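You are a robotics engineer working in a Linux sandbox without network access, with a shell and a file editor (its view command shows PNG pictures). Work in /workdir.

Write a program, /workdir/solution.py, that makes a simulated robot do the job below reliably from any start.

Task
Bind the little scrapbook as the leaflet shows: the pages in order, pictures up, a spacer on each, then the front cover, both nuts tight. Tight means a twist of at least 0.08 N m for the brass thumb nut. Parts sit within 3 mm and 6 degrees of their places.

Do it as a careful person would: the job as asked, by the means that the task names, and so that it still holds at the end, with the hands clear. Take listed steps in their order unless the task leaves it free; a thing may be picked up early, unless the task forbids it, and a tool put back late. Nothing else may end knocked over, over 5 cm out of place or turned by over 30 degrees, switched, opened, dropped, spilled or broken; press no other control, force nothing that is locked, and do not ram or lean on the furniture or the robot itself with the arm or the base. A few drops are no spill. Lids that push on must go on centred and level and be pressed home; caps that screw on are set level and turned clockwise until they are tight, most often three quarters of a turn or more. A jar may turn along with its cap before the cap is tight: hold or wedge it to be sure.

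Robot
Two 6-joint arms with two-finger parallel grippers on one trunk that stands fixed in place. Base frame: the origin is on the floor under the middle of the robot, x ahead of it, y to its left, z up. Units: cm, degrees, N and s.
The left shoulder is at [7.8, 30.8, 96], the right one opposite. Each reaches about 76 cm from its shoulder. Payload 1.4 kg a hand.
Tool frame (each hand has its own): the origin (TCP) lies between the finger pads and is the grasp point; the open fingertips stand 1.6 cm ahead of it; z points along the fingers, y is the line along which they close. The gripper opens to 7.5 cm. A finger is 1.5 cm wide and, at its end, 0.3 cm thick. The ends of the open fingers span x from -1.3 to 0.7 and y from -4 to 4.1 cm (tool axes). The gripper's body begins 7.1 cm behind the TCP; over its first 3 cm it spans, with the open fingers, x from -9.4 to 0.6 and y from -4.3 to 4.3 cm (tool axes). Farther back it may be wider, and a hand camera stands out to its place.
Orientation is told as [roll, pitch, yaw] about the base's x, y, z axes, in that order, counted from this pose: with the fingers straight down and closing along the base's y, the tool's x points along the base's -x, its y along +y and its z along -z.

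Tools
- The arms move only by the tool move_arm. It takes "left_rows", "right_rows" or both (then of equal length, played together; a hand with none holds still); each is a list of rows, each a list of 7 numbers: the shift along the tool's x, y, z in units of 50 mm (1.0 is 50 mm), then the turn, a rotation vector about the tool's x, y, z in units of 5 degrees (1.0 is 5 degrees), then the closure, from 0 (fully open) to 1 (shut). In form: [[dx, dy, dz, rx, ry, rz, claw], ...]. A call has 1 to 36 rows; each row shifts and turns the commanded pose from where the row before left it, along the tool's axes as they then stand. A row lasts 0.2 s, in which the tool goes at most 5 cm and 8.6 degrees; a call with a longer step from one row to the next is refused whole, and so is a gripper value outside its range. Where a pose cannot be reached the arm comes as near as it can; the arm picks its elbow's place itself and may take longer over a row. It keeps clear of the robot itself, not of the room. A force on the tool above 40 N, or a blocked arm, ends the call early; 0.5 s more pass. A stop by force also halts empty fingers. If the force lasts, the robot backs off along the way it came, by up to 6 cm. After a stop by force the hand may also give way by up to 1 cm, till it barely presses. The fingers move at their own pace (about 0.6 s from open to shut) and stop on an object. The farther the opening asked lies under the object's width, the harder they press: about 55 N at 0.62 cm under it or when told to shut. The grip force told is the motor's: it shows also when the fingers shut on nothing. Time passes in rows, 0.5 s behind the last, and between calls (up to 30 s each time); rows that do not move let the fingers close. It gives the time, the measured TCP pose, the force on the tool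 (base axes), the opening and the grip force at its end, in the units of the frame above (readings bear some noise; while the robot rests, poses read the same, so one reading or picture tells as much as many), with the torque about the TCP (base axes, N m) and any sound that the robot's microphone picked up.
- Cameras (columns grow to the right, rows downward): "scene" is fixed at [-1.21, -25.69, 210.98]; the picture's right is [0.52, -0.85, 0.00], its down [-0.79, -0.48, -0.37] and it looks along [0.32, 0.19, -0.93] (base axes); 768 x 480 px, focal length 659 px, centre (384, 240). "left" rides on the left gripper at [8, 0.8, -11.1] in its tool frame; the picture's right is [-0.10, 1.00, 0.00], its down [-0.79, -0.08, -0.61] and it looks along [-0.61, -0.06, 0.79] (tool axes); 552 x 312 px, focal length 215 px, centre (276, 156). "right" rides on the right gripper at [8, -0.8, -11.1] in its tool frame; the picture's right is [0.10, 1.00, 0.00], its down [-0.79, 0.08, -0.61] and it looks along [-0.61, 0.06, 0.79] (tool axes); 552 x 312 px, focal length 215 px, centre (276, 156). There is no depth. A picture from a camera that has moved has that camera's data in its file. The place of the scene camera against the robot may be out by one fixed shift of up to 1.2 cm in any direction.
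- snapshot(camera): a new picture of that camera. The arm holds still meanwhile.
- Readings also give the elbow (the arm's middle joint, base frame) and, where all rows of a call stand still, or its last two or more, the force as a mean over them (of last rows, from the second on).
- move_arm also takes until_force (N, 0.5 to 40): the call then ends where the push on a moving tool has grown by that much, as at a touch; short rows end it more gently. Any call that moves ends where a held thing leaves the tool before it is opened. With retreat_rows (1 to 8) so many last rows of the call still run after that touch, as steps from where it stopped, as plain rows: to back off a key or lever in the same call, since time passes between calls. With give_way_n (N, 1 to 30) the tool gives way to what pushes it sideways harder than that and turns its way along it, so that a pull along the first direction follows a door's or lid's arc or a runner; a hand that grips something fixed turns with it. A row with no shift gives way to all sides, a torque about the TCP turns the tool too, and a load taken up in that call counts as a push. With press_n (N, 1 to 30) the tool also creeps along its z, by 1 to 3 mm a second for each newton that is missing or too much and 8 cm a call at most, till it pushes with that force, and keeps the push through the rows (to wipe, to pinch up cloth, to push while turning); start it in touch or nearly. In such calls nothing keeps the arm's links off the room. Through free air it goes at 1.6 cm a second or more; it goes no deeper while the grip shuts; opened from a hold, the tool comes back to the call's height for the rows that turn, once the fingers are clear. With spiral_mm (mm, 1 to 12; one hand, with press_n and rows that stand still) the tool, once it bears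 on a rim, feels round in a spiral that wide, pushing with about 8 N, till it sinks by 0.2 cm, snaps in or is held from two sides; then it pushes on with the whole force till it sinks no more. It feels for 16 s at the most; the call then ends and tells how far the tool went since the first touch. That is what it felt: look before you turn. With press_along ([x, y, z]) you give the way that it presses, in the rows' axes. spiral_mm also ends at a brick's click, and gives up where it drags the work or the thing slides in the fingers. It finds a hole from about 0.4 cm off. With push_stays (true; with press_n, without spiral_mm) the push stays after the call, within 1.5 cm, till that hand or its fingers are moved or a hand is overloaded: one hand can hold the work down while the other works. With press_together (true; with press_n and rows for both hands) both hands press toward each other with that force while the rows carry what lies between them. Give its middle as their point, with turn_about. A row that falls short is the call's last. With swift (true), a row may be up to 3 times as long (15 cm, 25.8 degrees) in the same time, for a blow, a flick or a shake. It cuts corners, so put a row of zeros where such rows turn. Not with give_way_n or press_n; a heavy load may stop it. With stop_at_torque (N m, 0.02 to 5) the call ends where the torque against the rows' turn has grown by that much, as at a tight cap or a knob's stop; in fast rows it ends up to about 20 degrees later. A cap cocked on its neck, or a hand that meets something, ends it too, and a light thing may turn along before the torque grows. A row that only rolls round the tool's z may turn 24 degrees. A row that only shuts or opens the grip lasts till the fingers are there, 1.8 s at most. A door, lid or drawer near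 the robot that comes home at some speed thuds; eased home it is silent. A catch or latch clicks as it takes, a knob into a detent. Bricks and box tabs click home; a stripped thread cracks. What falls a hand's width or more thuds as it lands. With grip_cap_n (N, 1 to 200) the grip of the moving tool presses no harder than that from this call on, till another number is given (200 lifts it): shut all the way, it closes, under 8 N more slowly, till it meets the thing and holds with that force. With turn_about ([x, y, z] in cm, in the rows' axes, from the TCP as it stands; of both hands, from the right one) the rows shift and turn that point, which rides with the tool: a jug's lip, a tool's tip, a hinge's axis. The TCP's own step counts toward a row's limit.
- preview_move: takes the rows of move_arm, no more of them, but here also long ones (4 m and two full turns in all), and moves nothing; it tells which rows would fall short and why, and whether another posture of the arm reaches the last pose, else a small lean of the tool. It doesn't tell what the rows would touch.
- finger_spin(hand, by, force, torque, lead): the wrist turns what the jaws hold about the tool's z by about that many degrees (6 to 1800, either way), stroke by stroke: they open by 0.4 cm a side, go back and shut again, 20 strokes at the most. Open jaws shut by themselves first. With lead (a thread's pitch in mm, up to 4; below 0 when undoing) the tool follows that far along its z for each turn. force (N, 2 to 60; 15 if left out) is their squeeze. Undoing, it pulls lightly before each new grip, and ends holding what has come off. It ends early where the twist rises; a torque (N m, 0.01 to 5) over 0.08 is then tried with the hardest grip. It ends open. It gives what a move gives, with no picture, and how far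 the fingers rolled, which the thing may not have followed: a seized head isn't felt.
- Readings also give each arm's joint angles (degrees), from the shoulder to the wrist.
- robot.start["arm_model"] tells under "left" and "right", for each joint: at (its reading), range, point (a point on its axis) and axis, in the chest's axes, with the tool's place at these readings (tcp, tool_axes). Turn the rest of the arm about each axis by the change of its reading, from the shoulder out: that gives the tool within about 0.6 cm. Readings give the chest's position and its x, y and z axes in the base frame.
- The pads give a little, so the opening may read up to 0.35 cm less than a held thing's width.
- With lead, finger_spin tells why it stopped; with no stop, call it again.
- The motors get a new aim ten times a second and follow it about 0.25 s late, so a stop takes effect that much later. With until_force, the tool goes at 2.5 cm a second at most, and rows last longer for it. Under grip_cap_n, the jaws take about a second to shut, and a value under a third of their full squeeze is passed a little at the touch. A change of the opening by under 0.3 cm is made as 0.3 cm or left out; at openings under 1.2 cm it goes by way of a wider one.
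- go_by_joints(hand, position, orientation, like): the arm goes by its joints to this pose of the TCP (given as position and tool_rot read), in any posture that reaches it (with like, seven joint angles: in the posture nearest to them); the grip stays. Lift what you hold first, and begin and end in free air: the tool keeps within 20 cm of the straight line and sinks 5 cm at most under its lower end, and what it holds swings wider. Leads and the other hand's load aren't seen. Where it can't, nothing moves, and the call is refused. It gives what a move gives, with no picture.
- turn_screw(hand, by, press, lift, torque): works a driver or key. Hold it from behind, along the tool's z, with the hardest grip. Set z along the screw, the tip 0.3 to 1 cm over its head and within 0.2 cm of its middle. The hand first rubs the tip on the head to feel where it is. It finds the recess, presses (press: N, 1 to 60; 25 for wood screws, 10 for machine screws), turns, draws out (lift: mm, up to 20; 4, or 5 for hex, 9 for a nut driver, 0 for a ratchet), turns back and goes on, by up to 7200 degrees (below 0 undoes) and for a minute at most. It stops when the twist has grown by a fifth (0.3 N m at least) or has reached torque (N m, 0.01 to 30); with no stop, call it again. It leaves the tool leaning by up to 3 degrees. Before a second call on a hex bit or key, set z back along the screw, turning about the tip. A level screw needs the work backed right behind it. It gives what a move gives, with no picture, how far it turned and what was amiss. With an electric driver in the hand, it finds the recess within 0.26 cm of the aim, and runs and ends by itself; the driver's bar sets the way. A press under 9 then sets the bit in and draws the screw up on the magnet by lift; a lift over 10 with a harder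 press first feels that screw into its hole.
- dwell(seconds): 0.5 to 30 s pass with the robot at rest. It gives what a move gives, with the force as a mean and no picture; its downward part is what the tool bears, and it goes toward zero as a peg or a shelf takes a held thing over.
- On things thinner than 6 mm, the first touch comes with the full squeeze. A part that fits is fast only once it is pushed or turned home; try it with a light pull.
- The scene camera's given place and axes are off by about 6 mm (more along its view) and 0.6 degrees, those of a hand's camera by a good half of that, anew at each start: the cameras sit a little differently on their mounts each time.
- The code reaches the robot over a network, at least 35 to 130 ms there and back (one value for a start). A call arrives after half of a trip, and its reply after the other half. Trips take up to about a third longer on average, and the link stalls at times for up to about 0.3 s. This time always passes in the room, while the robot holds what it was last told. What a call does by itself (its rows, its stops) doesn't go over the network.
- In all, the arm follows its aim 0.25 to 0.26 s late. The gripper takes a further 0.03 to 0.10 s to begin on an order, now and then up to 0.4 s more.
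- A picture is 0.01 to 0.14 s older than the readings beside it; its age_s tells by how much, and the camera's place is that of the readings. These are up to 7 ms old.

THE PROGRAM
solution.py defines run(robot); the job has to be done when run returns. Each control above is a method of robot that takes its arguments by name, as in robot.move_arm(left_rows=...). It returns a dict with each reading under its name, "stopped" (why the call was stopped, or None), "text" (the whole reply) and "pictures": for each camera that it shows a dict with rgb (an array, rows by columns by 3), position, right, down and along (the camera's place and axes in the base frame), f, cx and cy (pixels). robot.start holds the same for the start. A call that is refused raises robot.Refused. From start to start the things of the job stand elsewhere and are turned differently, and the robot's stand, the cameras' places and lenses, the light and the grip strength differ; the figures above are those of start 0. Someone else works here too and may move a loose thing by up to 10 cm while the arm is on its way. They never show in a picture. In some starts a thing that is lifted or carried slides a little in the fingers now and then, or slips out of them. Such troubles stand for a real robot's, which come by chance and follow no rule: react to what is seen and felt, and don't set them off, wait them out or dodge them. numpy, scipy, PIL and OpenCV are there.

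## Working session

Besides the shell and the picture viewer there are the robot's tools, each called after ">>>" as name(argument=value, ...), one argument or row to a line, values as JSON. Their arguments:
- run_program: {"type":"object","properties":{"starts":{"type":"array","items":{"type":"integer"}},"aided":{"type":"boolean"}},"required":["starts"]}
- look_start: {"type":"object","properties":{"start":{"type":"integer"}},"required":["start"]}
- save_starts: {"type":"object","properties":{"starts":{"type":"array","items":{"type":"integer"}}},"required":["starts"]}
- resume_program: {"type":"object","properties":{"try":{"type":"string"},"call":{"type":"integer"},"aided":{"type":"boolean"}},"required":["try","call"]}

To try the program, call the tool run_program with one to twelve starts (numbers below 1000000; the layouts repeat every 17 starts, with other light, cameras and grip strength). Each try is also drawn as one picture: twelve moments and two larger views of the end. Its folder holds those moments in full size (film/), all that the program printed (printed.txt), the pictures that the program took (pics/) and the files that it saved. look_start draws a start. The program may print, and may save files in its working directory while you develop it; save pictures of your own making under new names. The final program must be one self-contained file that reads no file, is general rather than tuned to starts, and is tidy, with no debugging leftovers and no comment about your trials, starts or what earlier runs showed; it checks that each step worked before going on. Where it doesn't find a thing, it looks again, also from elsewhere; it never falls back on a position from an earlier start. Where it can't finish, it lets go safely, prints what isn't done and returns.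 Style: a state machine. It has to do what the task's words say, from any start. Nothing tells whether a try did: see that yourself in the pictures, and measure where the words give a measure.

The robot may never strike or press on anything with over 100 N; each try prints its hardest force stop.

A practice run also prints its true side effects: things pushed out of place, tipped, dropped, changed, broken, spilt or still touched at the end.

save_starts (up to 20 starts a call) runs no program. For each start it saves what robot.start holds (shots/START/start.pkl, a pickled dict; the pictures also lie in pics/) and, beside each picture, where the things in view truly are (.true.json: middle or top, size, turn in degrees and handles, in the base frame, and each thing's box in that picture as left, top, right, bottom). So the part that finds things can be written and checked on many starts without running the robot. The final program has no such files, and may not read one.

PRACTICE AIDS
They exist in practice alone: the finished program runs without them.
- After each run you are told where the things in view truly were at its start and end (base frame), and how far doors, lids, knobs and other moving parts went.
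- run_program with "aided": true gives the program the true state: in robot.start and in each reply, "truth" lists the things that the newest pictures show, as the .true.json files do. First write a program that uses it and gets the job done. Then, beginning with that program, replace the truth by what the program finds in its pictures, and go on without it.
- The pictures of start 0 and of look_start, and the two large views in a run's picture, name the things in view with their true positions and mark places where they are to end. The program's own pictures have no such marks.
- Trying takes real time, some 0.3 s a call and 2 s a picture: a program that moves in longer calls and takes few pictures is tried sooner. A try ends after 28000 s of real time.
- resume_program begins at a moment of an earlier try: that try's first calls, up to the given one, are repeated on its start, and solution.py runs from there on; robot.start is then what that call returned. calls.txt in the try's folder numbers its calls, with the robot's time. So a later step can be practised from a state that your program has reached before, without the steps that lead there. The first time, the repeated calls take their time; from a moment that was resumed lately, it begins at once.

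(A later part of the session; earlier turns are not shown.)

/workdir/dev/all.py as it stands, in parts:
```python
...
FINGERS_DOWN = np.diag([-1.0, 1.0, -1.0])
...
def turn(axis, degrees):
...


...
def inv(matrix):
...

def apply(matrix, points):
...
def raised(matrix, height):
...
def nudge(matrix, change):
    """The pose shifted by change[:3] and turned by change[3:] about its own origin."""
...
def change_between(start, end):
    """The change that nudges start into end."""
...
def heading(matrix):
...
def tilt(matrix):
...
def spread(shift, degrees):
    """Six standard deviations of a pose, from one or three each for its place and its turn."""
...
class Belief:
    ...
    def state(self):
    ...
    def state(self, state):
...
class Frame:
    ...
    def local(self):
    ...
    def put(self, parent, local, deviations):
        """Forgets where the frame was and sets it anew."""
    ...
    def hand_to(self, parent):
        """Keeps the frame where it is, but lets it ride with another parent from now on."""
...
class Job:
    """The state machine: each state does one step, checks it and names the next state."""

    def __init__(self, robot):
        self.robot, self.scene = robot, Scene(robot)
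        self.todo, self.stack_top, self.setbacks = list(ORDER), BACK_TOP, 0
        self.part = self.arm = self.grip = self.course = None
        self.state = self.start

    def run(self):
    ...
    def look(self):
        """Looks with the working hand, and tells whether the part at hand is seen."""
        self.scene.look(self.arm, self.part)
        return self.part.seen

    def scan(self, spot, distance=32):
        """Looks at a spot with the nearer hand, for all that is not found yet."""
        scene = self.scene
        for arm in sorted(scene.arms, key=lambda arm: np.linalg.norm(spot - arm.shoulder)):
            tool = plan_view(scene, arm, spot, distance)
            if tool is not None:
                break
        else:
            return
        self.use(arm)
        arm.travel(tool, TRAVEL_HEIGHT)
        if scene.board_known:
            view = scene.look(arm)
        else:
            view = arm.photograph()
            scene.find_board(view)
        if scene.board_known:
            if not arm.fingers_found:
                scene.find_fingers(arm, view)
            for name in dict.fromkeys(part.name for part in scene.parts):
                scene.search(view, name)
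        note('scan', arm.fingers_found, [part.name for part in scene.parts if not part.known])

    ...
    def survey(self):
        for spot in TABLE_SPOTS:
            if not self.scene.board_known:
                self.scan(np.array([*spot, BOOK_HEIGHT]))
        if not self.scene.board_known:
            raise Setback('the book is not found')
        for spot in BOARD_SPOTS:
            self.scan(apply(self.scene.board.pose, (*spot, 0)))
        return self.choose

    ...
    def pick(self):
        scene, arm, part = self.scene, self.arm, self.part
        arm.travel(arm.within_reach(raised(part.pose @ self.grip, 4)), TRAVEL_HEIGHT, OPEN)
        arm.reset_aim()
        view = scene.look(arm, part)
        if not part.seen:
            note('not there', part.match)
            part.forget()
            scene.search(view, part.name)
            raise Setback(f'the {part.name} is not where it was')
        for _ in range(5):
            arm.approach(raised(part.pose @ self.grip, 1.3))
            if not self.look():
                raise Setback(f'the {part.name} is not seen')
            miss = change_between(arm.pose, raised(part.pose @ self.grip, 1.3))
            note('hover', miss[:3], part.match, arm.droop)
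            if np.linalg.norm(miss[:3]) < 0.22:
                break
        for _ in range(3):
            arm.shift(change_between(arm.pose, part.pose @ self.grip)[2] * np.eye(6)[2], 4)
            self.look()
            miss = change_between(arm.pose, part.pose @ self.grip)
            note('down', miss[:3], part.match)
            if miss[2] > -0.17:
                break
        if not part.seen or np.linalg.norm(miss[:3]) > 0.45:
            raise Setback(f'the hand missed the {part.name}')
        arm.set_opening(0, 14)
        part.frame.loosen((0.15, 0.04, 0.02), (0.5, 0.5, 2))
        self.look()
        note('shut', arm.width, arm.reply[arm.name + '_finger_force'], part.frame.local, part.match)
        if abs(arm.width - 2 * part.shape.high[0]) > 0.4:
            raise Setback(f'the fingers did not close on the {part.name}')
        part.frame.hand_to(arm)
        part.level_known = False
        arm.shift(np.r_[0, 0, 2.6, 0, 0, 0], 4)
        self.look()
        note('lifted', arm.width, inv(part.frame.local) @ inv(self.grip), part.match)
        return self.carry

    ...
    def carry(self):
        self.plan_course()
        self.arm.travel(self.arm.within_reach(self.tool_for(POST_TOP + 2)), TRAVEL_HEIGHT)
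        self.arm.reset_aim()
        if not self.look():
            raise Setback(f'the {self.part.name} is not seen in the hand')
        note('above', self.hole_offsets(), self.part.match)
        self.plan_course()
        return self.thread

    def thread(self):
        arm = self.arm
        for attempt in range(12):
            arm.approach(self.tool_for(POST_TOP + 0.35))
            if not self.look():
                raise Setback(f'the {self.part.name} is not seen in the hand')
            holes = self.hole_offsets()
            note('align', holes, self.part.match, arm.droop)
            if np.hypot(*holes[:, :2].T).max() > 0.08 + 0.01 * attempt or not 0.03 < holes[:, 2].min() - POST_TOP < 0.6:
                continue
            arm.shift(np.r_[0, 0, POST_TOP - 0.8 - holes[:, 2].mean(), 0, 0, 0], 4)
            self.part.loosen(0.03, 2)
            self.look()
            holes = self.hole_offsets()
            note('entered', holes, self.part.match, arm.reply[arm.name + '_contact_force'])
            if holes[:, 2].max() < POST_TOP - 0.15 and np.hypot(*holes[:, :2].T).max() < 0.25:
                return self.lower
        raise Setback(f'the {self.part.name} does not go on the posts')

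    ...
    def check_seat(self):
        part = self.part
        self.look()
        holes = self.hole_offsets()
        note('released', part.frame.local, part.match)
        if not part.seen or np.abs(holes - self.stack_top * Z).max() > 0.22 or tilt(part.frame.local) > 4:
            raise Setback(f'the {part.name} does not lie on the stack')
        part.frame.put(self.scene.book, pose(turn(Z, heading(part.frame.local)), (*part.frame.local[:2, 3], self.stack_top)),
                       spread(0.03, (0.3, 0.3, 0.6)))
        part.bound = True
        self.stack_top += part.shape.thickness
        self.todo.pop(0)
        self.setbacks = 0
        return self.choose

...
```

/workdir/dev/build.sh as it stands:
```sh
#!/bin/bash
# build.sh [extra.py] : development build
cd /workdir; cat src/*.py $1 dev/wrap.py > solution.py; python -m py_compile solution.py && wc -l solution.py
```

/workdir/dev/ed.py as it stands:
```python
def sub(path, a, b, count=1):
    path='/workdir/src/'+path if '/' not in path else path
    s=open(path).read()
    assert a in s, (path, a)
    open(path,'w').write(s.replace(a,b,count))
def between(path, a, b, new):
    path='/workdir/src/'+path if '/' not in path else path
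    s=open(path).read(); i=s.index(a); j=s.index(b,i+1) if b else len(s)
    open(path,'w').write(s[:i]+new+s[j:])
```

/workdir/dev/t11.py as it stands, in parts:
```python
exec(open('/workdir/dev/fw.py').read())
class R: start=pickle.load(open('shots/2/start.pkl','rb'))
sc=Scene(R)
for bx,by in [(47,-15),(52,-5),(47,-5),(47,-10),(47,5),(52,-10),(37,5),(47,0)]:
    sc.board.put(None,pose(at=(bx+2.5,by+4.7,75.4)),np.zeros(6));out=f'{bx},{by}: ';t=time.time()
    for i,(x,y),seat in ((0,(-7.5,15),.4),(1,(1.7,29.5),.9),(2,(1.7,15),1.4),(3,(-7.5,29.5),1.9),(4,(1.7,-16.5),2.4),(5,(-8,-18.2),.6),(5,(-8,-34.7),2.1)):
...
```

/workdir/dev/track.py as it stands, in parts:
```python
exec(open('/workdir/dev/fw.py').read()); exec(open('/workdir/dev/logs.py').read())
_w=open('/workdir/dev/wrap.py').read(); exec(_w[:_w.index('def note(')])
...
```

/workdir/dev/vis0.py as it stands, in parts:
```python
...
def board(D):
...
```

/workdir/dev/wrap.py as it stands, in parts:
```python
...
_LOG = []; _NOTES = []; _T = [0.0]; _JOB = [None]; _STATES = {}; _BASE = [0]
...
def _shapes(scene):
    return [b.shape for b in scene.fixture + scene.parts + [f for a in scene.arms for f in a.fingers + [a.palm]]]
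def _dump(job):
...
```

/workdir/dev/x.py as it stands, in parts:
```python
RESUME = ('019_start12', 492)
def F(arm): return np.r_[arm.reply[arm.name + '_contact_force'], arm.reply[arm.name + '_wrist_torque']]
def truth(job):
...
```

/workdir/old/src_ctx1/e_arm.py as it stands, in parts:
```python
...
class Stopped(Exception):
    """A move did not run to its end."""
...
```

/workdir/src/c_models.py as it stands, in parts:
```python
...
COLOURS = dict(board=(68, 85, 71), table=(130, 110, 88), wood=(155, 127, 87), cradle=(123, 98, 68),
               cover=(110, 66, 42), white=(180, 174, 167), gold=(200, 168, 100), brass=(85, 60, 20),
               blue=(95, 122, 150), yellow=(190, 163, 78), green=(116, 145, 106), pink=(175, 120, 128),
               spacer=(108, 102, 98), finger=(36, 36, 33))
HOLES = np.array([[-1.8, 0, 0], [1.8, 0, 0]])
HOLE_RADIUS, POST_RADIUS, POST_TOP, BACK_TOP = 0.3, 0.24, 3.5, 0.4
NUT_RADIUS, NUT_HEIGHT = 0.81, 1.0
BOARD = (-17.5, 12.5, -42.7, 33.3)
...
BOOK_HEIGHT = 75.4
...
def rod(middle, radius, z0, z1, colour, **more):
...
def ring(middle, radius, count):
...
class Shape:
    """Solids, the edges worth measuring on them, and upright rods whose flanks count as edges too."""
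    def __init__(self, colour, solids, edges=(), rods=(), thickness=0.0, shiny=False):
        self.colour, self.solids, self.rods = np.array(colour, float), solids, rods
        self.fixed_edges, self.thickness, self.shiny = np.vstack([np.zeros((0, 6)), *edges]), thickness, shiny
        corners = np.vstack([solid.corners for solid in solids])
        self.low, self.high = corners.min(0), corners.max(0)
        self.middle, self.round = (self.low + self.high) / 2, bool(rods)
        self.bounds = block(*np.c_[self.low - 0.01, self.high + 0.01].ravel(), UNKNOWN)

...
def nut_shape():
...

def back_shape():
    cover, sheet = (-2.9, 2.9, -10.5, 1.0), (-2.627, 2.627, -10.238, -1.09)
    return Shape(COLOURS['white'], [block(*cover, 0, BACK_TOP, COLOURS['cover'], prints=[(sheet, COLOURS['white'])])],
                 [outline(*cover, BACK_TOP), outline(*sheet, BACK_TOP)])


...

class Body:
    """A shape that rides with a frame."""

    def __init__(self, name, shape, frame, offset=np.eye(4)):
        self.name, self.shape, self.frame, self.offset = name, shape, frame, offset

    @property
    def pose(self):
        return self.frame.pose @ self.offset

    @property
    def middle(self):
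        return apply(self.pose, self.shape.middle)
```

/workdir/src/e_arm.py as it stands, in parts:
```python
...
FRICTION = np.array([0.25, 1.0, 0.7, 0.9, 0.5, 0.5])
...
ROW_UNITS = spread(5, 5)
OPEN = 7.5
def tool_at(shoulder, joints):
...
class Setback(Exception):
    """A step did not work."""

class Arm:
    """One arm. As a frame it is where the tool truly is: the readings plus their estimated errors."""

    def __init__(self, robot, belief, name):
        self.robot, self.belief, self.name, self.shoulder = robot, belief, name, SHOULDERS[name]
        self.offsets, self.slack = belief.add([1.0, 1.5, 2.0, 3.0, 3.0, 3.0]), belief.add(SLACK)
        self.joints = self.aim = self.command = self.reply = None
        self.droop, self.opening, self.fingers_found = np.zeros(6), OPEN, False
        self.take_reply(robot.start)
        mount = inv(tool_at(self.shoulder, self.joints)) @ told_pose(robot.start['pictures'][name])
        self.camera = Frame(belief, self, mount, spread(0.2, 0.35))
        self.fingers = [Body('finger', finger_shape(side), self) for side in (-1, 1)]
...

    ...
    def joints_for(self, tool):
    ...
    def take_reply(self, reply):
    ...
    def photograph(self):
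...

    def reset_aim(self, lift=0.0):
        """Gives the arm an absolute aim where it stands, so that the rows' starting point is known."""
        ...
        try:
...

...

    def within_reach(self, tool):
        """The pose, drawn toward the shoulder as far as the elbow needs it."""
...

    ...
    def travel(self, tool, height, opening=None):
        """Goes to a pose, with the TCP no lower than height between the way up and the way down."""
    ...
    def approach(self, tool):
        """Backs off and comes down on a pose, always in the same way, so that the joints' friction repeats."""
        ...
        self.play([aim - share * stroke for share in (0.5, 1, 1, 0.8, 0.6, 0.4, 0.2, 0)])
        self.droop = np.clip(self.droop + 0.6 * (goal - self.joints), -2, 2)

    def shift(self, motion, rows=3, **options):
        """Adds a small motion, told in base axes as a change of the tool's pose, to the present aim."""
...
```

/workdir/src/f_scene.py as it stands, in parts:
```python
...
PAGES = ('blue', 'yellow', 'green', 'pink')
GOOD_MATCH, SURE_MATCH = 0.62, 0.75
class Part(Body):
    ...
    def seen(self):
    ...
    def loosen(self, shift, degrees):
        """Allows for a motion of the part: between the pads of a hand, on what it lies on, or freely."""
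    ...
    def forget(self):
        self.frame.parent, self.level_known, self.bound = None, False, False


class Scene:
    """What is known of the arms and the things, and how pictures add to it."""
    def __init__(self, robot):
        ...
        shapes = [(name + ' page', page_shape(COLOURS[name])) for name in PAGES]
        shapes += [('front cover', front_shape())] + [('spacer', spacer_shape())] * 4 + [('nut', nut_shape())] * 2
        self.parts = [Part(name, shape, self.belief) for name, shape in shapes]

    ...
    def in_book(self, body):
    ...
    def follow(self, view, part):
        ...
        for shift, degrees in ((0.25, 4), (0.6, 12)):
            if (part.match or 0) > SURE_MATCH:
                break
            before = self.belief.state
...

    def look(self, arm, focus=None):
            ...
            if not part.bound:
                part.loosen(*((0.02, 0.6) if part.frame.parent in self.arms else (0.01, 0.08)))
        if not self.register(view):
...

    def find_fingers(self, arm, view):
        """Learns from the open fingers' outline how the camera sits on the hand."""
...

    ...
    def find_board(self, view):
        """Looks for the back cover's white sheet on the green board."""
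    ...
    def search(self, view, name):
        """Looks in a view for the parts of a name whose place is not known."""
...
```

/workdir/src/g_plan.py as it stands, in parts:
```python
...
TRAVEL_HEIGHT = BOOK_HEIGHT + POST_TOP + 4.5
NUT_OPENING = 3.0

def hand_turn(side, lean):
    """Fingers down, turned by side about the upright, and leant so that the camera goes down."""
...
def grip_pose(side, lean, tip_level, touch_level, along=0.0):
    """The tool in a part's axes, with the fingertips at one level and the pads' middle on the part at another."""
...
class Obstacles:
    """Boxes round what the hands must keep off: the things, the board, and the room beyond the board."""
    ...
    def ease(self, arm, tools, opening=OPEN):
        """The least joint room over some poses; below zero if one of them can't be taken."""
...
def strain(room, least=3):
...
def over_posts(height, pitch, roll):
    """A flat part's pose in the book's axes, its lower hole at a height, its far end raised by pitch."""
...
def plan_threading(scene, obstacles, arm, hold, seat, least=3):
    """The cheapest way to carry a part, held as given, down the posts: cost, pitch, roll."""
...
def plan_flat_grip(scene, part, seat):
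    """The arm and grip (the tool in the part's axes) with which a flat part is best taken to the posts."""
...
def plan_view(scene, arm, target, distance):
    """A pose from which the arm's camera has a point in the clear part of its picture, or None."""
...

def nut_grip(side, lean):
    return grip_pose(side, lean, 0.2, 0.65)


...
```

View /workdir/v/a.png

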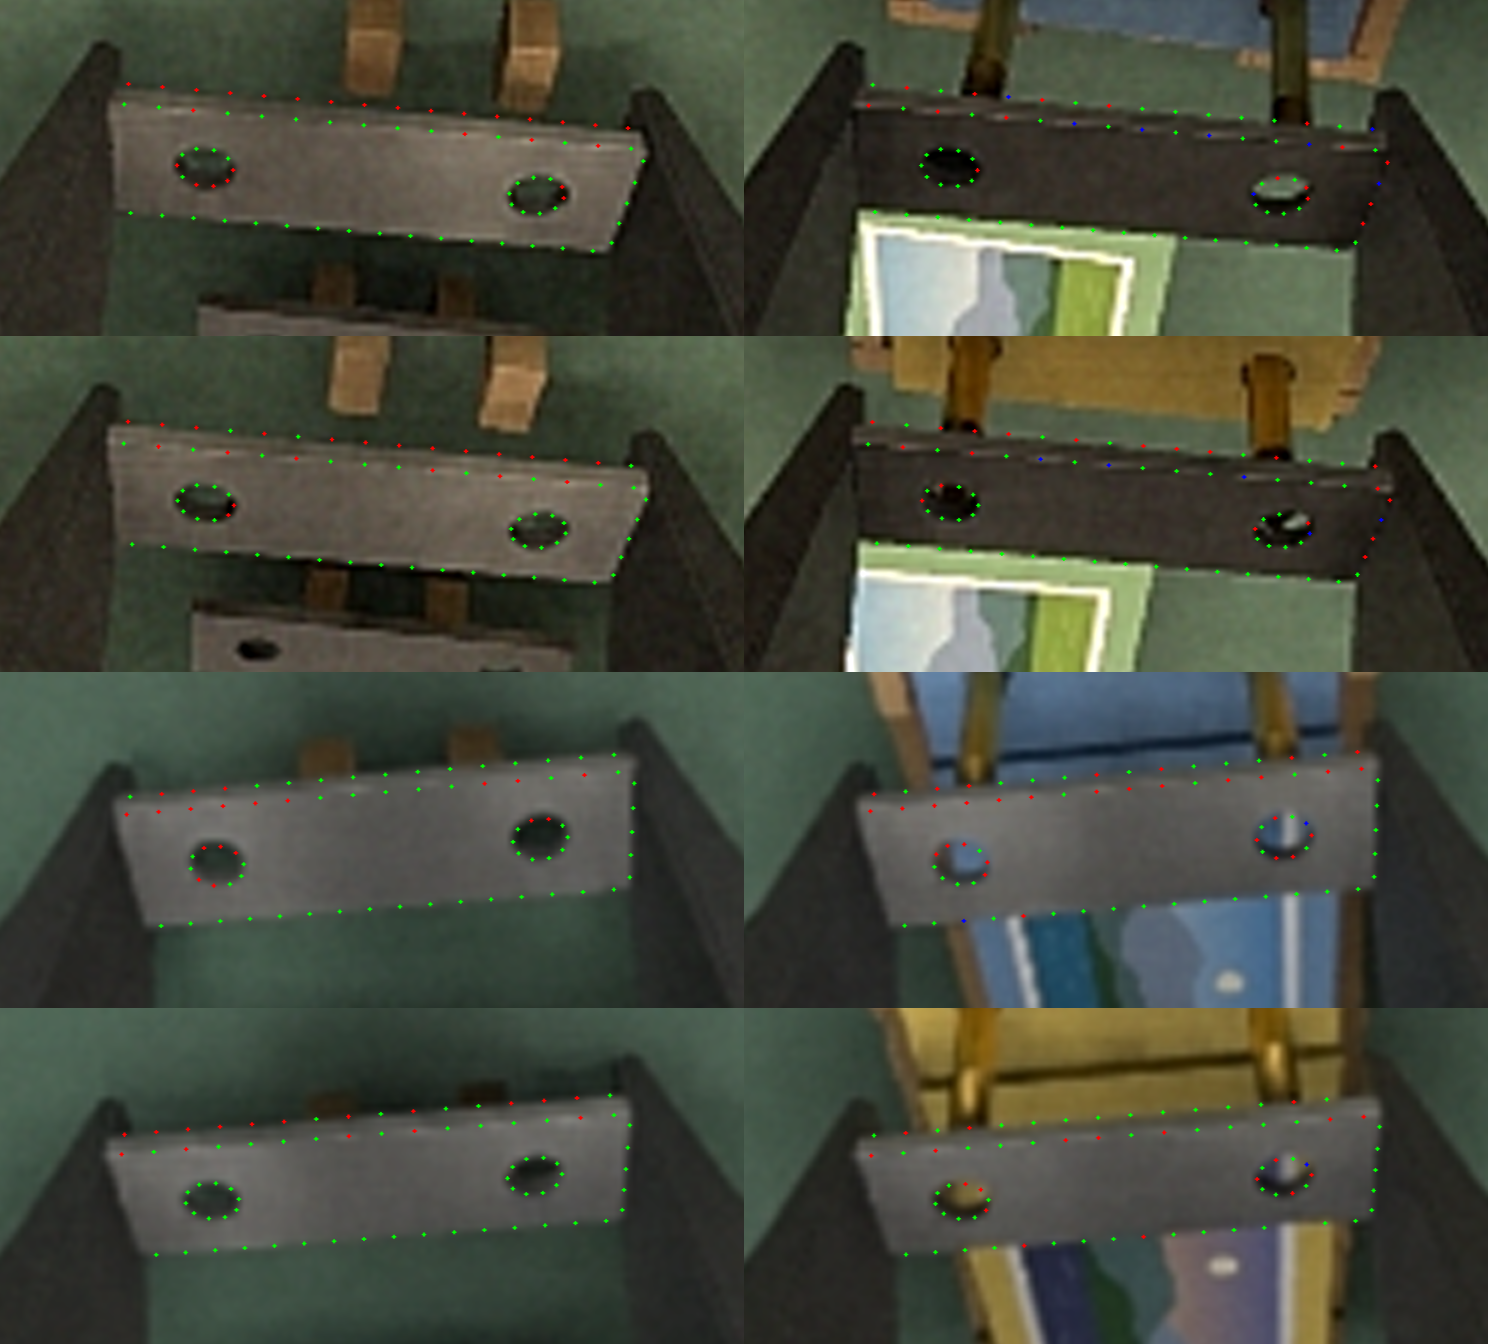

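```bash
cd /workdir && cp -r src old/src_ctx2 && cat > /tmp/e1.py <<'EOF'
exec(open('/workdir/dev/ed.py').read())
# ---- arm
sub('e_arm.py', "self.droop, self.opening, self.fingers_found = np.zeros(6), OPEN, False\n        self.take_reply(robot.start)",
 "self.droop, self.opening, self.fingers_found = np.zeros(6), OPEN, False\n        self.take_reply(robot.start)\n        self.lose_aim()")
sub('e_arm.py', "self.joints = self.aim = self.command = self.reply = None", "self.joints = self.aim = self.command = self.rows_unconfirmed = self.reply = None")
between('e_arm.py', "    def reset_aim(self", "    def within_reach", '''    def lose_aim(self):
        """At the start and after a stop, the arm's aim is only known to lie near where it stands."""
        self.aim, self.command, self.rows_unconfirmed = self.joints, tool_at(self.shoulder, self.joints), np.inf

    def confirm_aim(self, after_rows=0):
        """Gives the aim as an absolute pose, since rows add up with small errors. For free air only."""
        if self.rows_unconfirmed <= after_rows:
            return
        angles = Rotation.from_matrix(self.command[:3, :3] @ FINGERS_DOWN).as_euler('xyz', degrees=True)
        try:
            self.take_reply(self.robot.go_by_joints(
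                hand=self.name, position=self.command[:3, 3].tolist(), orientation=angles.tolist(),
                like=list(self.reply[self.name + '_joint angles'])))
            self.rows_unconfirmed = 0
        except self.robot.Refused:
            pass

    def play(self, aims, openings=None, **options):
        """Moves through joint aims, a row for each, or more rows where a step is too long for one."""
        rows = []
        for aim, self.opening in zip(aims, openings or [self.opening] * len(aims)):
            change = change_between(self.command, tool_at(self.shoulder, aim))
            count = int(max(np.linalg.norm(change[:3]) / 4, np.degrees(np.linalg.norm(change[3:])) / 8.2)) + 1
            for share in np.arange(1, count + 1) / count:
                tool = tool_at(self.shoulder, self.aim + share * (aim - self.aim))
                row = np.round(change_between(np.eye(4), inv(self.command) @ tool) / ROW_UNITS, 3) * (aim != self.aim).any()
                self.command = self.command @ nudge(np.eye(4), row * ROW_UNITS)
                rows.append([*row.tolist(), float(1 - self.opening / OPEN)])
            self.aim = aim
        self.rows_unconfirmed += len(rows)
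        for first in range(0, len(rows), 36):
            self.take_reply(self.robot.move_arm(**{self.name + '_rows': rows[first:first + 36]}, **options))
            if self.reply['stopped'] or 'out of reach' in self.reply['text']:
                self.lose_aim()
                raise Stopped(f"the {self.name} arm stopped: {self.reply['stopped'] or 'out of reach'}")

    def grip(self, force):
        self.play([self.aim], [0], grip_cap_n=force)

    def release(self, opening):
        """Stops pressing on what the hand holds, then opens."""
        self.play([self.joints + self.droop] * 2, [self.opening, opening])

''')
sub('e_arm.py', '''class Arm:''', '''class Stopped(Setback):
    """A move ended early."""


class Arm:''')
sub('e_arm.py', '''        self.droop = np.clip(self.droop + 0.6 * (goal - self.joints), -2, 2)
''', '''        self.learn_droop(tool)

    def learn_droop(self, tool):
        """Corrects later aims by how far the joints have stayed short of a pose."""
        self.droop = np.clip(self.droop + 0.6 * (self.joints_for(tool) - self.joints), -2, 2)

    def glide(self, tools, grip=None, **options):
        """Follows a smooth way, each joint aimed ahead by its friction. With grip, the fingers shut first."""
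        goals = np.array([self.joints] + [self.joints_for(tool) for tool in tools])
        aims = list(goals[1:] + self.droop + np.clip(np.diff(goals, axis=0) / 0.15, -1, 1) * FRICTION)
        if grip:
            self.play([self.aim] + aims, [0] * len(goals), grip_cap_n=grip, **options)
        else:
            self.play(aims, **options)
''')
# ---- models
between('c_models.py', "def back_shape", "def back_shape"[:0] + "    cover, sheet", '''def crown_shape():
    """A nut over the book: its flank mirrors the cover, so that only the rim of its top can be relied on."""
    return Shape(COLOURS['brass'], [rod(np.zeros(3), NUT_RADIUS, 0.05, NUT_HEIGHT, COLOURS['brass'], shade=np.nan)],
                 [ring(NUT_HEIGHT * Z, NUT_RADIUS, 32)], thickness=NUT_HEIGHT)


def back_shape():
''')
sub('c_models.py', "self.middle, self.round = (self.low + self.high) / 2, bool(rods)", "self.middle, self.round = (self.low + self.high) / 2, self.high[0] < 1")
sub('c_models.py', "class Body:", "NUT, CROWN = nut_shape(), crown_shape()\n\n\nclass Body:")
sub('c_models.py', "NUT_RADIUS, NUT_HEIGHT = 0.81, 1.0", "NUT_RADIUS, NUT_HEIGHT, THREAD_START, THREAD_PITCH = 0.81, 1.0, 3.37, 0.08")
sub('f_scene.py', "[('nut', nut_shape())] * 2", "[('nut', NUT)] * 2")
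sub('f_scene.py', '''        self.frame.parent, self.level_known, self.bound = None, False, False
''', '''        self.frame.parent, self.level_known, self.bound = None, False, False
        self.shape = NUT if self.shape.round else self.shape
''')
sub('f_scene.py', '''            if (part.match or 0) > SURE_MATCH:
                break''', '''            if (part.match or 0) > (GOOD_MATCH if part.frame.parent in self.arms else SURE_MATCH):
                break''')
sub('f_scene.py', '''    def find_fingers(''', '''    def shake_book(self):
        """Allows for the book having moved in its cradle, and the parts on their posts."""
        self.book.loosen((0.03, 0.03, 0), (0, 0, 0.5))
        for part in self.parts:
            if part.bound and not part.shape.round:
                part.frame.loosen((0.02, 0.02, 0.005), (0, 0, 0.5))

    def find_fingers(''')
sub('f_scene.py', "*((0.02, 0.6) if part.frame.parent in self.arms", "*((0.01, 0.6) if part.frame.parent in self.arms")
sub('../dev/wrap.py'.replace('../','/workdir/'), "for f in a.fingers + [a.palm]]]", "for f in a.fingers + [a.palm]] if not getattr(b.shape, 'round', 0) or b not in scene.parts] + [NUT, CROWN]")
# ---- plan
between('g_plan.py', "def nut_grip", None, '''def nut_grip(lean):
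    return grip_pose(0, lean, 0.25, 0.65)


def plan_sweep(scene, obstacles, arm, post, hold, least=5):
    """The headings, first and last, through which the arm can turn a nut clockwise on a post."""
    sides = range(170, -171, -10)
    tools = ([scene.book.pose @ pose(turn(Z, side), post + height * Z) @ hold for height in (POST_TOP + 0.4, POST_TOP - 0.65)]
             for side in sides)
    free = [obstacles.ease(arm, pair, NUT_OPENING) >= least for pair in tools]
    runs = [[side for side, _ in run] for good, run in itertools.groupby(zip(sides, free), key=lambda pair: pair[1]) if good]
    run = max(runs, key=len, default=[0])
    spare = max(0, run[0] - run[-1] - LONGEST_SWEEP) / 2
    return run[0] - spare, run[-1] + spare


def sweep_cost(sweep, lean):
    first, last = sweep
    return np.inf if first - last < 30 else 1000 / (first - last) + (lean / 25) ** 2


def plan_strokes(scene, nut, post):
    """The arm, grip and sweep with which a nut on a post is screwed down in the fewest strokes."""
    obstacles, best = Obstacles(scene, nut), (np.inf, None, None, None)
    for arm, lean in itertools.product(scene.arms, range(5, 41, 5)):
        sweep = plan_sweep(scene, obstacles, arm, post, nut_grip(lean))
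        best = min(best, (sweep_cost(sweep, lean) + (arm.name == 'left'), arm, nut_grip(lean), sweep), key=lambda plan: plan[0])
    return best[1:]


def plan_nut_grip(scene, nut, post):
    """The arm and grip with which an upright nut is best taken to a post."""
    obstacles, best = Obstacles(scene, nut), (np.inf, None, None)
    for arm, lean in itertools.product(scene.arms, range(0, 41, 5)):
        grips = {side: pose(turn(Z, side - heading(nut.pose))) @ nut_grip(lean) for side in range(-120, 121, 15)}
        cost, side = min((strain(obstacles.ease(arm, [nut.pose @ grip, raised(nut.pose @ grip, 1.5)], NUT_OPENING + 1))
                          + ((side - 30) / 60) ** 2, side) for side, grip in grips.items())
        if cost < best[0]:
            cost += 0.3 * sweep_cost(plan_sweep(scene, obstacles, arm, post, nut_grip(lean)), 3 * lean)
            best = min(best, (cost, arm, grips[side]), key=lambda plan: plan[0])
    return best[1:]
''')
sub('g_plan.py', "NUT_OPENING = 3.0", "NUT_OPENING, LONGEST_SWEEP = 3.0, 180")
EOF
python /tmp/e1.py && cat > src/h_job.py <<'EOF'
# ---------------------------------------------------------------- the job

ORDER = [name for colour in PAGES for name in (colour + ' page', 'spacer')] + ['front cover', 'nut', 'nut']
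TABLE_SPOTS = ((47, 6), (47, -12), (38, 15), (56, 0), (38, -25))
BOARD_SPOTS = ((-3, 18), (-3, -14), (-3, -33))
FLAT_SQUEEZE, NUT_SQUEEZE, TIGHT_TWIST = 14, 40, 0.15
MOST_SETBACKS, MOST_STROKES = 12, 90


def note(*words):
    pass


class Job:
    """The state machine: each state does one step, checks it and names the next state."""

    def __init__(self, robot):
        self.robot, self.scene = robot, Scene(robot)
        self.todo, self.stack_top, self.setbacks = list(ORDER), BACK_TOP, 0
        self.part = self.arm = self.grip = self.home = self.course = self.sweep = None
        self.turned = self.strokes = self.firm_strokes = 0
        self.state = self.start

    def run(self):
        while self.state:
            note('STATE', self.state.__name__, self.part and self.part.name)
            try:
                self.state = self.state()
            except Setback as setback:
                note('SETBACK', setback)
                self.setbacks += 1
                self.state = self.recover if self.setbacks <= MOST_SETBACKS else None

    # ---- helpers

    @property
    def post(self):
        """The foot of the post that gets the next nut, the far one first."""
        return HOLES[self.todo.count('nut') - 1]

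    def park(self, arm):
        side = np.sign(arm.shoulder[1])
        arm.travel(pose(hand_turn(0, 10), (30, 37 * side, 94)), TRAVEL_HEIGHT + 3)

    def use(self, arm):
        if arm is None:
            raise Setback(f'the {self.part.name} is out of reach')
        if self.arm not in (None, arm):
            self.park(self.arm)
        self.arm = arm

    def look(self):
        """Looks with the working hand, and tells whether the part at hand is seen."""
        self.scene.look(self.arm, self.part)
        return self.part.seen

    def scan(self, spot, distance=32):
        """Looks at a spot with the nearer hand, for all that is not found yet."""
        scene = self.scene
        for arm in sorted(scene.arms, key=lambda arm: np.linalg.norm(spot - arm.shoulder)):
            tool = plan_view(scene, arm, spot, distance)
            if tool is not None:
                break
        else:
            return
        self.use(arm)
        arm.travel(tool, TRAVEL_HEIGHT, OPEN)
        if scene.board_known:
            view = scene.look(arm)
        else:
            view = arm.photograph()
            scene.find_board(view)
        if scene.board_known:
            if not arm.fingers_found:
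                scene.find_fingers(arm, view)
            for name in dict.fromkeys(part.name for part in scene.parts):
                scene.search(view, name)
        note('scan', arm.fingers_found, [part.name for part in scene.parts if not part.known])

    def hole_offsets(self):
        """Where the holes of the part at hand are, told from the feet of their posts."""
        place = self.scene.in_book(self.part)
        if self.part.shape.round:
            return place[None, :3, 3] - self.post
        holes = apply(place, HOLES)
        return holes[np.argsort(holes[:, 0])] - HOLES

    def tool_for(self, height):
        """The tool's pose that has the held part on its course over the posts, at a height."""
        return self.scene.book.pose @ raised(self.course, height) @ inv(self.part.frame.local)

    def plan_course(self):
        scene, hold, obstacles = self.scene, inv(self.part.frame.local), Obstacles(self.scene, self.part)
        if self.part.shape.round:
            ahead = pose(turn(Z, -heading(hold @ pose(FINGERS_DOWN))))
            self.sweep = plan_sweep(scene, obstacles, self.arm, self.post, ahead @ hold, 3)
            cost, self.course = sweep_cost(self.sweep, 0), pose(turn(Z, self.sweep[0]), self.post) @ ahead
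        else:
            halves = [pose(turn(Z, half)) for half in ((0, 180) if self.part.name == 'spacer' else (0,))]
            plans = [(*plan_threading(scene, obstacles, self.arm, half @ hold, self.stack_top, 0), half) for half in halves]
            cost, pitch, roll, half = min(plans, key=lambda plan: plan[0])
            self.course = over_posts(0, pitch, roll) @ half
        note('course', cost, self.course, self.sweep)
        if cost == np.inf:
            raise Setback(f'the posts are out of reach with this grip on the {self.part.name}')

    def align(self, tolerance):
        """Brings the held part just over the posts, and tells whether its holes have come over them."""
        self.arm.approach(self.tool_for(POST_TOP + 0.35))
        if not self.look():
            raise Setback(f'the {self.part.name} is not seen in the hand')
        holes = self.hole_offsets()
        note('align', holes, self.part.match, self.arm.droop)
        return np.hypot(*holes[:, :2].T).max() < tolerance and 0.03 < holes[:, 2].min() - POST_TOP < 0.6

    def push_down(self, depth):
        """Moves the held part down by a depth, and tells where its holes have got to."""
        self.arm.shift(np.r_[0, 0, -depth, 0, 0, 0], 4)
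        self.part.loosen(0.02, 2)
        self.look()
        holes = self.hole_offsets()
        note('pushed', holes, self.part.match, self.arm.reply[self.arm.name + '_contact_force'])
        return holes

    def twist(self, degrees):
        """Turns the hand clockwise about the post, pressing lightly. Tells whether the twist rose."""
        arm, axis, start = self.arm, pose(at=apply(self.scene.book.pose, self.post)), self.arm.pose
        angles = np.linspace(0, degrees, int(degrees / 7.5) + 2)[1:]
        firm = False
        try:
            arm.glide([raised(axis @ pose(turn(Z, -angle)) @ inv(axis) @ start, -0.7) for angle in angles],
                      grip=NUT_SQUEEZE, stop_at_torque=TIGHT_TWIST)
        except Stopped:
            firm = 'torque' in arm.reply['stopped']
        held = abs(arm.width - 2 * NUT_RADIUS) < 0.3
        turned = (heading(start @ inv(arm.pose)) + 90) % 360 - 90
        self.turned += turned * held
        note('twist', turned, self.turned, arm.width, arm.reply['stopped'], arm.reply[arm.name + '_wrist_torque'][2])
        return firm and held

    def grip_for(self, side, height=0.0):
        """The tool's pose round the nut on its post."""
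        return self.scene.book.pose @ pose(turn(Z, side), self.post + (self.part.frame.local[2, 3] + height) * Z) @ self.grip

    def done(self):
        self.todo.pop(0)
        self.part, self.setbacks = None, 0
        return self.choose

    # ---- states

    def start(self):
        for arm in self.scene.arms:
            arm.confirm_aim()
            self.park(arm)
        return self.survey

    def survey(self):
        for spot in TABLE_SPOTS:
            if not self.scene.board_known:
                self.scan(np.array([*spot, BOOK_HEIGHT]))
        if not self.scene.board_known:
            raise Setback('the book is not found')
        for spot in BOARD_SPOTS:
            self.scan(apply(self.scene.board.pose, (*spot, 0)))
        return self.choose

    def choose(self):
        if not self.todo:
            return self.finish
        parts = [part for part in self.scene.parts if part.name == self.todo[0] and part.known and not part.bound]
        if not parts:
            self.setbacks += 1
            return self.survey if self.setbacks <= MOST_SETBACKS else None
        self.part = min(parts, key=lambda part: np.linalg.norm(part.frame.local[:2, 3]))
        if self.part.shape.round:
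            arm, self.grip = plan_nut_grip(self.scene, self.part, self.post)
        else:
            arm, self.grip = plan_flat_grip(self.scene, self.part, self.stack_top)
        self.use(arm)
        return self.pick

    def pick(self):
        scene, arm, part = self.scene, self.arm, self.part
        opening, squeeze = (NUT_OPENING + 1, NUT_SQUEEZE) if part.shape.round else (OPEN, FLAT_SQUEEZE)
        arm.travel(arm.within_reach(raised(part.pose @ self.grip, 4)), TRAVEL_HEIGHT, opening)
        arm.confirm_aim()
        view = scene.look(arm, part)
        if not part.seen:
            note('not there', part.match)
            part.forget()
            scene.search(view, part.name)
            raise Setback(f'the {part.name} is not where it was')
        for _ in range(5):
            arm.approach(raised(part.pose @ self.grip, 1.3))
            if not self.look():
                raise Setback(f'the {part.name} is not seen')
            miss = change_between(arm.pose, raised(part.pose @ self.grip, 1.3))
            note('hover', miss[:3], part.match, arm.droop)
            if np.linalg.norm(miss[:3]) < (0.16 if part.shape.round else 0.22):
                break
        for _ in range(3):
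            arm.shift(change_between(arm.pose, part.pose @ self.grip)[2] * np.eye(6)[2], 4)
            self.look()
            miss = change_between(arm.pose, part.pose @ self.grip)
            note('down', miss[:3], part.match)
            if miss[2] > -0.15:
                break
        if not part.seen or np.linalg.norm(miss[:3]) > 0.45:
            raise Setback(f'the hand missed the {part.name}')
        arm.grip(squeeze)
        closing = np.abs(scene.board.pose[:3, :3].T @ arm.pose[:3, 1])
        part.frame.loosen(0.15 * closing + (0.02, 0.02, 0), 0 if part.shape.round else (0.5, 0.5, 2))
        self.look()
        note('shut', arm.width, arm.reply[arm.name + '_finger_force'], part.frame.local, part.match)
        if abs(arm.width - 2 * part.shape.high[0]) > 0.4:
            raise Setback(f'the fingers did not close on the {part.name}')
        self.home = arm.pose
        part.frame.hand_to(arm)
        part.level_known = False
        arm.shift(np.r_[0, 0, 2.6, 0, 0, 0], 4)
        if not self.look():
            raise Setback(f'the {part.name} is not seen in the hand')
        note('lifted', arm.width, inv(part.frame.local) @ inv(self.grip), part.match)
        return self.carry

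    def carry(self):
        self.plan_course()
        self.arm.travel(self.arm.within_reach(self.tool_for(POST_TOP + 2)), TRAVEL_HEIGHT)
        self.arm.confirm_aim()
        if self.part.shape.round:
            self.part.shape = CROWN
        if not self.look():
            raise Setback(f'the {self.part.name} is not seen in the hand')
        note('above', self.hole_offsets(), self.part.match)
        self.plan_course()
        return self.set_nut if self.part.shape.round else self.thread

    def thread(self):
        for attempt in range(14):
            if not self.align(0.08 + 0.01 * min(attempt, 6)):
                continue
            holes = self.push_down(self.hole_offsets()[:, 2].mean() - POST_TOP + 0.9)
            if POST_TOP - 0.5 < holes[:, 2].max() < POST_TOP - 0.1:
                holes = self.push_down(0.6)
            if holes[:, 2].max() < POST_TOP - 0.5 and np.hypot(*holes[:, :2].T).max() < 0.3:
                return self.lower
        raise Setback(f'the {self.part.name} does not go on the posts')

    def lower(self):
        scene, arm, part = self.scene, self.arm, self.part
        gap = self.hole_offsets()[:, 2].min() - self.stack_top - 0.7
        if gap > 0.3:
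            self.push_down(gap)
        arm.release(OPEN)
        half = 180 * round(heading(self.course) / 180)
        part.frame.put(scene.book, pose(turn(Z, half), (0, 0, self.stack_top)), spread((0.05, 0.05, 0.08), 1))
        arm.shift(np.r_[0, 0, 2.6, 0, 0, 0], 4)
        return self.check_seat

    def check_seat(self):
        part = self.part
        self.scene.shake_book()
        self.look()
        holes = self.hole_offsets()
        note('released', part.frame.local, part.match)
        if not part.seen or np.abs(holes - self.stack_top * Z).max() > 0.22 or tilt(part.frame.local) > 4:
            raise Setback(f'the {part.name} does not lie on the stack')
        part.frame.put(self.scene.book, pose(turn(Z, heading(part.frame.local)), (*part.frame.local[:2, 3], self.stack_top)),
                       spread(0.03, (0.3, 0.3, 0.6)))
        part.bound = True
        self.stack_top += part.shape.thickness
        return self.done()

    def set_nut(self):
        for attempt in range(14):
            if not self.align(0.05 + 0.01 * min(attempt, 6)):
                continue
            hole = self.push_down(self.hole_offsets()[0, 2] - THREAD_START + 0.7)[0]
            if self.part.seen and np.hypot(*hole[:2]) < 0.25 and hole[2] < POST_TOP + 0.05:
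                return self.start_thread
        raise Setback('the nut does not go on its post')

    def start_thread(self):
        nut = self.part
        self.turned = self.strokes = self.firm_strokes = 0
        self.twist(self.sweep[0] - self.sweep[1])
        self.look()
        note('started', self.hole_offsets(), nut.match)
        self.arm.release(NUT_OPENING)
        nut.frame.put(self.scene.book, pose(at=self.post + THREAD_START * Z), spread((0.02, 0.02, 0.05), (1, 1, 0)))
        nut.bound = True
        return self.reach_nut

    def reach_nut(self):
        self.arm.shift(np.r_[0, 0, 2.6, 0, 0, 0], 4)
        self.scene.shake_book()
        if not self.look() or np.hypot(*self.hole_offsets()[0, :2]) > 0.2:
            note('off', self.part.match, self.hole_offsets())
            raise Setback('the nut is not on its post')
        arm, self.grip, self.sweep = plan_strokes(self.scene, self.part, self.post)
        self.use(arm)
        note('strokes', arm.name, self.sweep, tilt(self.grip @ pose(FINGERS_DOWN)), self.part.frame.local, self.part.match)
        arm.travel(arm.within_reach(self.grip_for(self.sweep[0] - 30, 2)), POST_TOP + BOOK_HEIGHT + 3, NUT_OPENING)
        arm.confirm_aim()
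        self.look()
        arm.approach(self.grip_for(self.sweep[0] - 30, 1.2))
        return self.regrip

    def regrip(self):
        arm, nut, first = self.arm, self.part, self.sweep[0]
        for attempt in range(4):
            now = heading(inv(self.scene.book.pose) @ arm.pose @ inv(self.grip))
            back = [first - 10, first - 20] * int(now > first - 20)
            sides = np.r_[back, np.linspace(min(now, first - 20), first, int(max(first - now, 20) / 7.5) + 2)[1:]]
            arm.glide([self.grip_for(side, 0.3 * min(1, (first - side) / 25)) for side in sides])
            arm.learn_droop(self.grip_for(first))
            self.look()
            miss = change_between(self.grip_for(first), arm.pose)[:3]
            note('back', miss, self.hole_offsets(), nut.match, arm.droop)
            if np.hypot(*miss[:2]) < 0.16 + 0.03 * attempt and abs(miss[2]) < 0.22:
                return self.stroke
        raise Setback('the fingers do not come round the nut')

    def stroke(self):
        arm, nut, before = self.arm, self.part, self.turned
        firm = self.twist(self.sweep[0] - self.sweep[1])
        arm.release(NUT_OPENING)
        arm.confirm_aim(after_rows=120)
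        self.strokes += 1
        self.firm_strokes = self.firm_strokes + 1 if firm else 0
        nut.frame.anchor = raised(nut.frame.anchor, -THREAD_PITCH * (self.turned - before) / 360 * (not firm))
        nut.frame.loosen((0, 0, 0.01), 0)
        self.scene.shake_book()
        if self.firm_strokes >= 2:
            return self.check_tight
        if self.strokes > MOST_STROKES:
            raise Setback('the nut does not come tight')
        return self.regrip

    def check_tight(self):
        self.arm.shift(np.r_[0, 0, 2.6, 0, 0, 0], 4)
        self.part.frame.loosen((0, 0, 0.1), 0)
        self.look()
        note('tight', self.hole_offsets(), self.part.match, self.turned, self.strokes)
        if not self.part.seen or self.hole_offsets()[0, 2] > self.stack_top + 0.25:
            raise Setback('the nut is firm but not down on the cover')
        return self.done()

    def finish(self):
        self.park(self.arm)

    def recover(self):
        arm, part = self.arm, self.part
        if part and part.frame.parent is arm and arm.width > 0.8:
            arm.travel(arm.within_reach(raised(arm.pose, max(0, TRAVEL_HEIGHT - arm.pose[2, 3]))), 0)
            arm.confirm_aim()
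            if self.look() and self.setbacks % 2:
                return self.carry
            arm.travel(raised(self.home, 0.3), TRAVEL_HEIGHT)
        arm.release(max(arm.opening, min(arm.width + 2, OPEN)))
        arm.travel(arm.within_reach(raised(arm.pose, max(0, TRAVEL_HEIGHT - arm.pose[2, 3]))), 0)
        arm.confirm_aim()
        if part and part.bound:
            if self.look():
                return self.reach_nut
        if part and not (part.frame.parent is self.scene.board and self.look()):
            part.forget()
        return self.choose


def run(robot):
    Job(robot).run()
EOF
cat > dev/t17.py <<'EOF'
exec(open('/workdir/dev/fw.py').read())
class R: start=pickle.load(open('shots/2/start.pkl','rb'))
sc=Scene(R)
sc.parts[4].frame.put(sc.book,pose(at=(0,0,2.4)),np.zeros(6));a,b=sc.parts[-2:]
for bx,by in [(47,-15),(52,-5),(47,-5),(47,-10),(47,5),(52,-10),(37,5),(47,0)]:
    sc.board.put(None,pose(at=(bx+2.5,by+4.7,75.4)),np.zeros(6));out=f'{bx},{by}: ';a.forget()
    for post in HOLES[::-1]:
        b.frame.put(sc.board,pose(at=(2,-38,-1)),np.zeros(6));t=time.time()
        arm,g=plan_nut_grip(sc,b,post)
        if arm: l=tilt(g@pose(FINGERS_DOWN));out+=f'pick {arm.name[0]} side {heading(g@pose(FINGERS_DOWN)):.0f} lean {l:.0f} {plan_sweep(sc,Obstacles(sc,b),arm,post,nut_grip(l))}'
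        arm,g,s=plan_strokes(sc,b,post)
        out+=f' strokes {arm.name[0]} {tilt(g@pose(FINGERS_DOWN)):.0f} {s} {time.time()-t:.1f}s | ' if arm else ' none |'
        a.frame.put(sc.book,pose(at=post+2.9*Z),np.zeros(6))
    print(out)
EOF
python dev/t17.py
```

```text
47,-15: pick r side 30 lean 10 (110.0, -70.0) strokes r 10 (110.0, -70.0) 0.6s | pick r side 30 lean 5 (115.0, -65.0) strokes r 5 (115.0, -65.0) 0.6s | 
52,-5: pick r side 30 lean 35 (80.0, -10.0) strokes r 40 (80.0, -20.0) 0.5s | pick r side 30 lean 25 (80.0, -20.0) strokes r 30 (90.0, -30.0) 0.5s | 
47,-5: pick r side 30 lean 20 (80.0, -10.0) strokes r 30 (100.0, -30.0) 0.5s | pick r side 30 lean 10 (125.0, -55.0) strokes r 10 (125.0, -55.0) 0.6s | 
47,-10: pick r side 30 lean 15 (110.0, -50.0) strokes r 15 (110.0, -50.0) 0.5s | pick r side 30 lean 5 (120.0, -60.0) strokes r 5 (120.0, -60.0) 0.6s | 
47,5: pick r side 30 lean 35 (70.0, 10.0) strokes l 10 (70.0, -110.0) 0.5s | pick r side 30 lean 30 (80.0, 0.0) strokes l 5 (65.0, -115.0) 0.5s | 
52,-10: pick r side 30 lean 25 (70.0, -20.0) strokes r 40 (90.0, -40.0) 0.4s | pick r side 15 lean 15 (80.0, -20.0) strokes r 30 (100.0, -50.0) 0.5s | 
37,5: pick r side 30 lean 20 (110.0, -10.0) strokes l 5 (60.0, -120.0) 0.6s | pick r side 30 lean 10 (140.0, -40.0) strokes r 10 (140.0, -40.0) 0.7s | 
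47,0: pick r side 30 lean 30 (80.0, -10.0) strokes l 20 (50.0, -110.0) 0.5s | pick r side 30 lean 20 (90.0, -10.0) strokes l 5 (60.0, -120.0) 0.6s | 
```

```bash
cd /workdir && cat > dev/x_nut.py <<'EOF'
def truth():
    things = _LOG[-1]['res'].get('truth') or []
    if isinstance(things, dict): things = things['things']
    return [(t['name'][-4:], t['centre'], t['yaw'], t['tilt']) for t in things if ('nut' in t['name'] and t['centre'][2] > 76) or 'back' in t['name']]
_note = note
def note(*w): _note(*w, *(truth() if w[0] in ('align', 'pushed', 'started', 'back', 'off') else ()))
def experiment(job):
    job.todo = ['nut', 'nut']; stroke = Job.stroke
    def short(self):
        state = stroke(self)
        if self.strokes >= 2: self.arm.shift(np.r_[0, 0, 2.6, 0, 0, 0], 4); return self.done()
        return state
    short.__name__ = 'stroke'; Job.stroke = short
    globals()['MOST_SETBACKS'] = 3
    job.run()
EOF
dev/build.sh dev/x_nut.py
```

```text
1662 solution.py
```

>>> run_program(
  starts=[1,6],
  aided=true,
)

```text
start 1: the program ran to its end; ended at 174 s after 107 calls; force stops 0; side effects: none; picture: runs/021_start1/film.png
truly, at the start (base frame, cm): blue scrapbook page middle [47.0, 10.0, 75.7], turned -90.0 degrees; grey spacer strip middle [46.5, -18.5, 75.5], turned -90.0 degrees; yellow scrapbook page middle [56.2, 24.5, 75.7], turned -90.0 degrees; grey spacer strip middle [46.5, -24.0, 75.5], turned -90.0 degrees; green scrapbook page middle [56.2, 10.0, 75.7], turned -90.0 degrees; grey spacer strip middle [46.5, -29.5, 75.5], turned -90.0 degrees; pink scrapbook page middle [47.0, 24.5, 75.7], turned -90.0 degrees; grey spacer strip middle [46.5, -35.0, 75.5], turned -90.0 degrees; scrapbook front middle [56.2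, -21.6, 75.6], turned -90.0 degrees; brass thumb nut middle [58.1, -39.3, 74.9], turned -33.0 degrees; brass thumb nut middle [57.1, -44.4, 74.0], turned 48.0 degrees; green craft board middle [52.0, -5.0, 74.6], turned -90.0 degrees; scrapbook back middle [54.5, -5.1, 77.1], turned -90.0 degrees
truly, at the end (base frame, cm): blue scrapbook page middle [47.0, 10.0, 75.7], turned -90.0 degrees; grey spacer strip middle [46.5, -18.5, 75.5], turned -90.0 degrees; yellow scrapbook page middle [56.2, 24.5, 75.7], turned -90.0 degrees; grey spacer strip middle [46.5, -24.0, 75.5], turned -90.0 degrees; green scrapbook page middle [56.2, 10.0, 75.7], turned -90.0 degrees; grey spacer strip middle [46.5, -29.5, 75.5], turned -90.0 degrees; pink scrapbook page middle [47.0, 24.5, 75.7], turned -90.0 degrees; grey spacer strip middle [46.5, -35.0, 75.5], turned -90.0 degrees; scrapbook front middle [56.2, -21.6, 75.6], turned -90.0 degrees; brass thumb nut middle [56.4, -0.3, 79.2], turned 89.0 degrees; brass thumb nut middle [52.8, -0.3, 79.2], turned -158.0 degrees; orange t-shirt middle [66.1, 53.7, 77.3], its own corners (two of the hem, then the upper outer ends) [[58.8, 53.7, 73.6], [66.0, 55.1, 73.6], [71.4, 44.3, 73.6], [61.2, 62.1, 73.6]], the middle of its top edge [74.0, 52.7, 74.2], 19% lying open; green craft board middle [52.0, -5.0, 74.6], turned -90.0 degrees; scrapbook back middle [54.6, -5.0, 77.1], turned -90.0 degrees
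real 158 sim 174.2 calls 108 todo 0 setbacks 1

start 6: the program ran to its end; ended at 199 s after 114 calls; force stops 0; side effects: none; picture: runs/021_start6/film.png
truly, at the start (base frame, cm): blue scrapbook page middle [42.0, 20.0, 75.7], turned -90.0 degrees; grey spacer strip middle [41.5, -8.5, 75.5], turned -90.0 degrees; yellow scrapbook page middle [51.2, 34.5, 75.7], turned -90.0 degrees; grey spacer strip middle [41.5, -14.0, 75.5], turned -90.0 degrees; green scrapbook page middle [51.2, 20.0, 75.7], turned -90.0 degrees; grey spacer strip middle [41.5, -19.5, 75.5], turned -90.0 degrees; pink scrapbook page middle [42.0, 34.5, 75.7], turned -90.0 degrees; grey spacer strip middle [41.5, -25.0, 75.5], turned -90.0 degrees; scrapbook front middle [51.2, -11.5, 75.6], turned -90.0 degrees; brass thumb nut middle [53.0, -25.9, 74.9], turned -46.0 degrees; brass thumb nut middle [52.3, -32.6, 74.9], turned -14.0 degrees; scrapbook back middle [49.5, 5.0, 77.1], turned -90.0 degrees; green craft board middle [47.0, 5.0, 74.6], turned -90.0 degrees
truly, at the end (base frame, cm): blue scrapbook page middle [42.0, 20.0, 75.7], turned -90.0 degrees; grey spacer strip middle [41.5, -8.5, 75.5], turned -90.0 degrees; yellow scrapbook page middle [51.2, 34.5, 75.7], turned -90.0 degrees; grey spacer strip middle [41.5, -14.0, 75.5], turned -90.0 degrees; green scrapbook page middle [51.2, 20.0, 75.7], turned -90.0 degrees; grey spacer strip middle [41.5, -19.5, 75.5], turned -90.0 degrees; pink scrapbook page middle [42.0, 34.5, 75.7], turned -90.0 degrees; grey spacer strip middle [41.5, -25.0, 75.5], turned -90.0 degrees; scrapbook front middle [51.2, -11.5, 75.6], turned -90.0 degrees; brass thumb nut middle [49.9, 9.2, 79.3], turned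 -81.0 degrees; brass thumb nut middle [52.3, -32.6, 74.9], turned -14.0 degrees; scrapbook back middle [49.8, 4.0, 77.3], turned -71.0 degrees; green craft board middle [47.0, 5.0, 74.6], turned -90.0 degrees; scrapbook leaflet middle [75.2, 12.6, 86.8], turned -91.0 degrees; orange t-shirt middle [61.1, 63.7, 77.3], its own corners (two of the hem, then the upper outer ends) [[53.7, 63.7, 73.6], [61.0, 65.1, 73.6], [66.4, 54.4, 73.6], [56.1, 72.2, 73.6]], the middle of its top edge [69.0, 62.8, 74.2], 19% lying open
real 250 sim 198.8 calls 115 todo 2 setbacks 4
```

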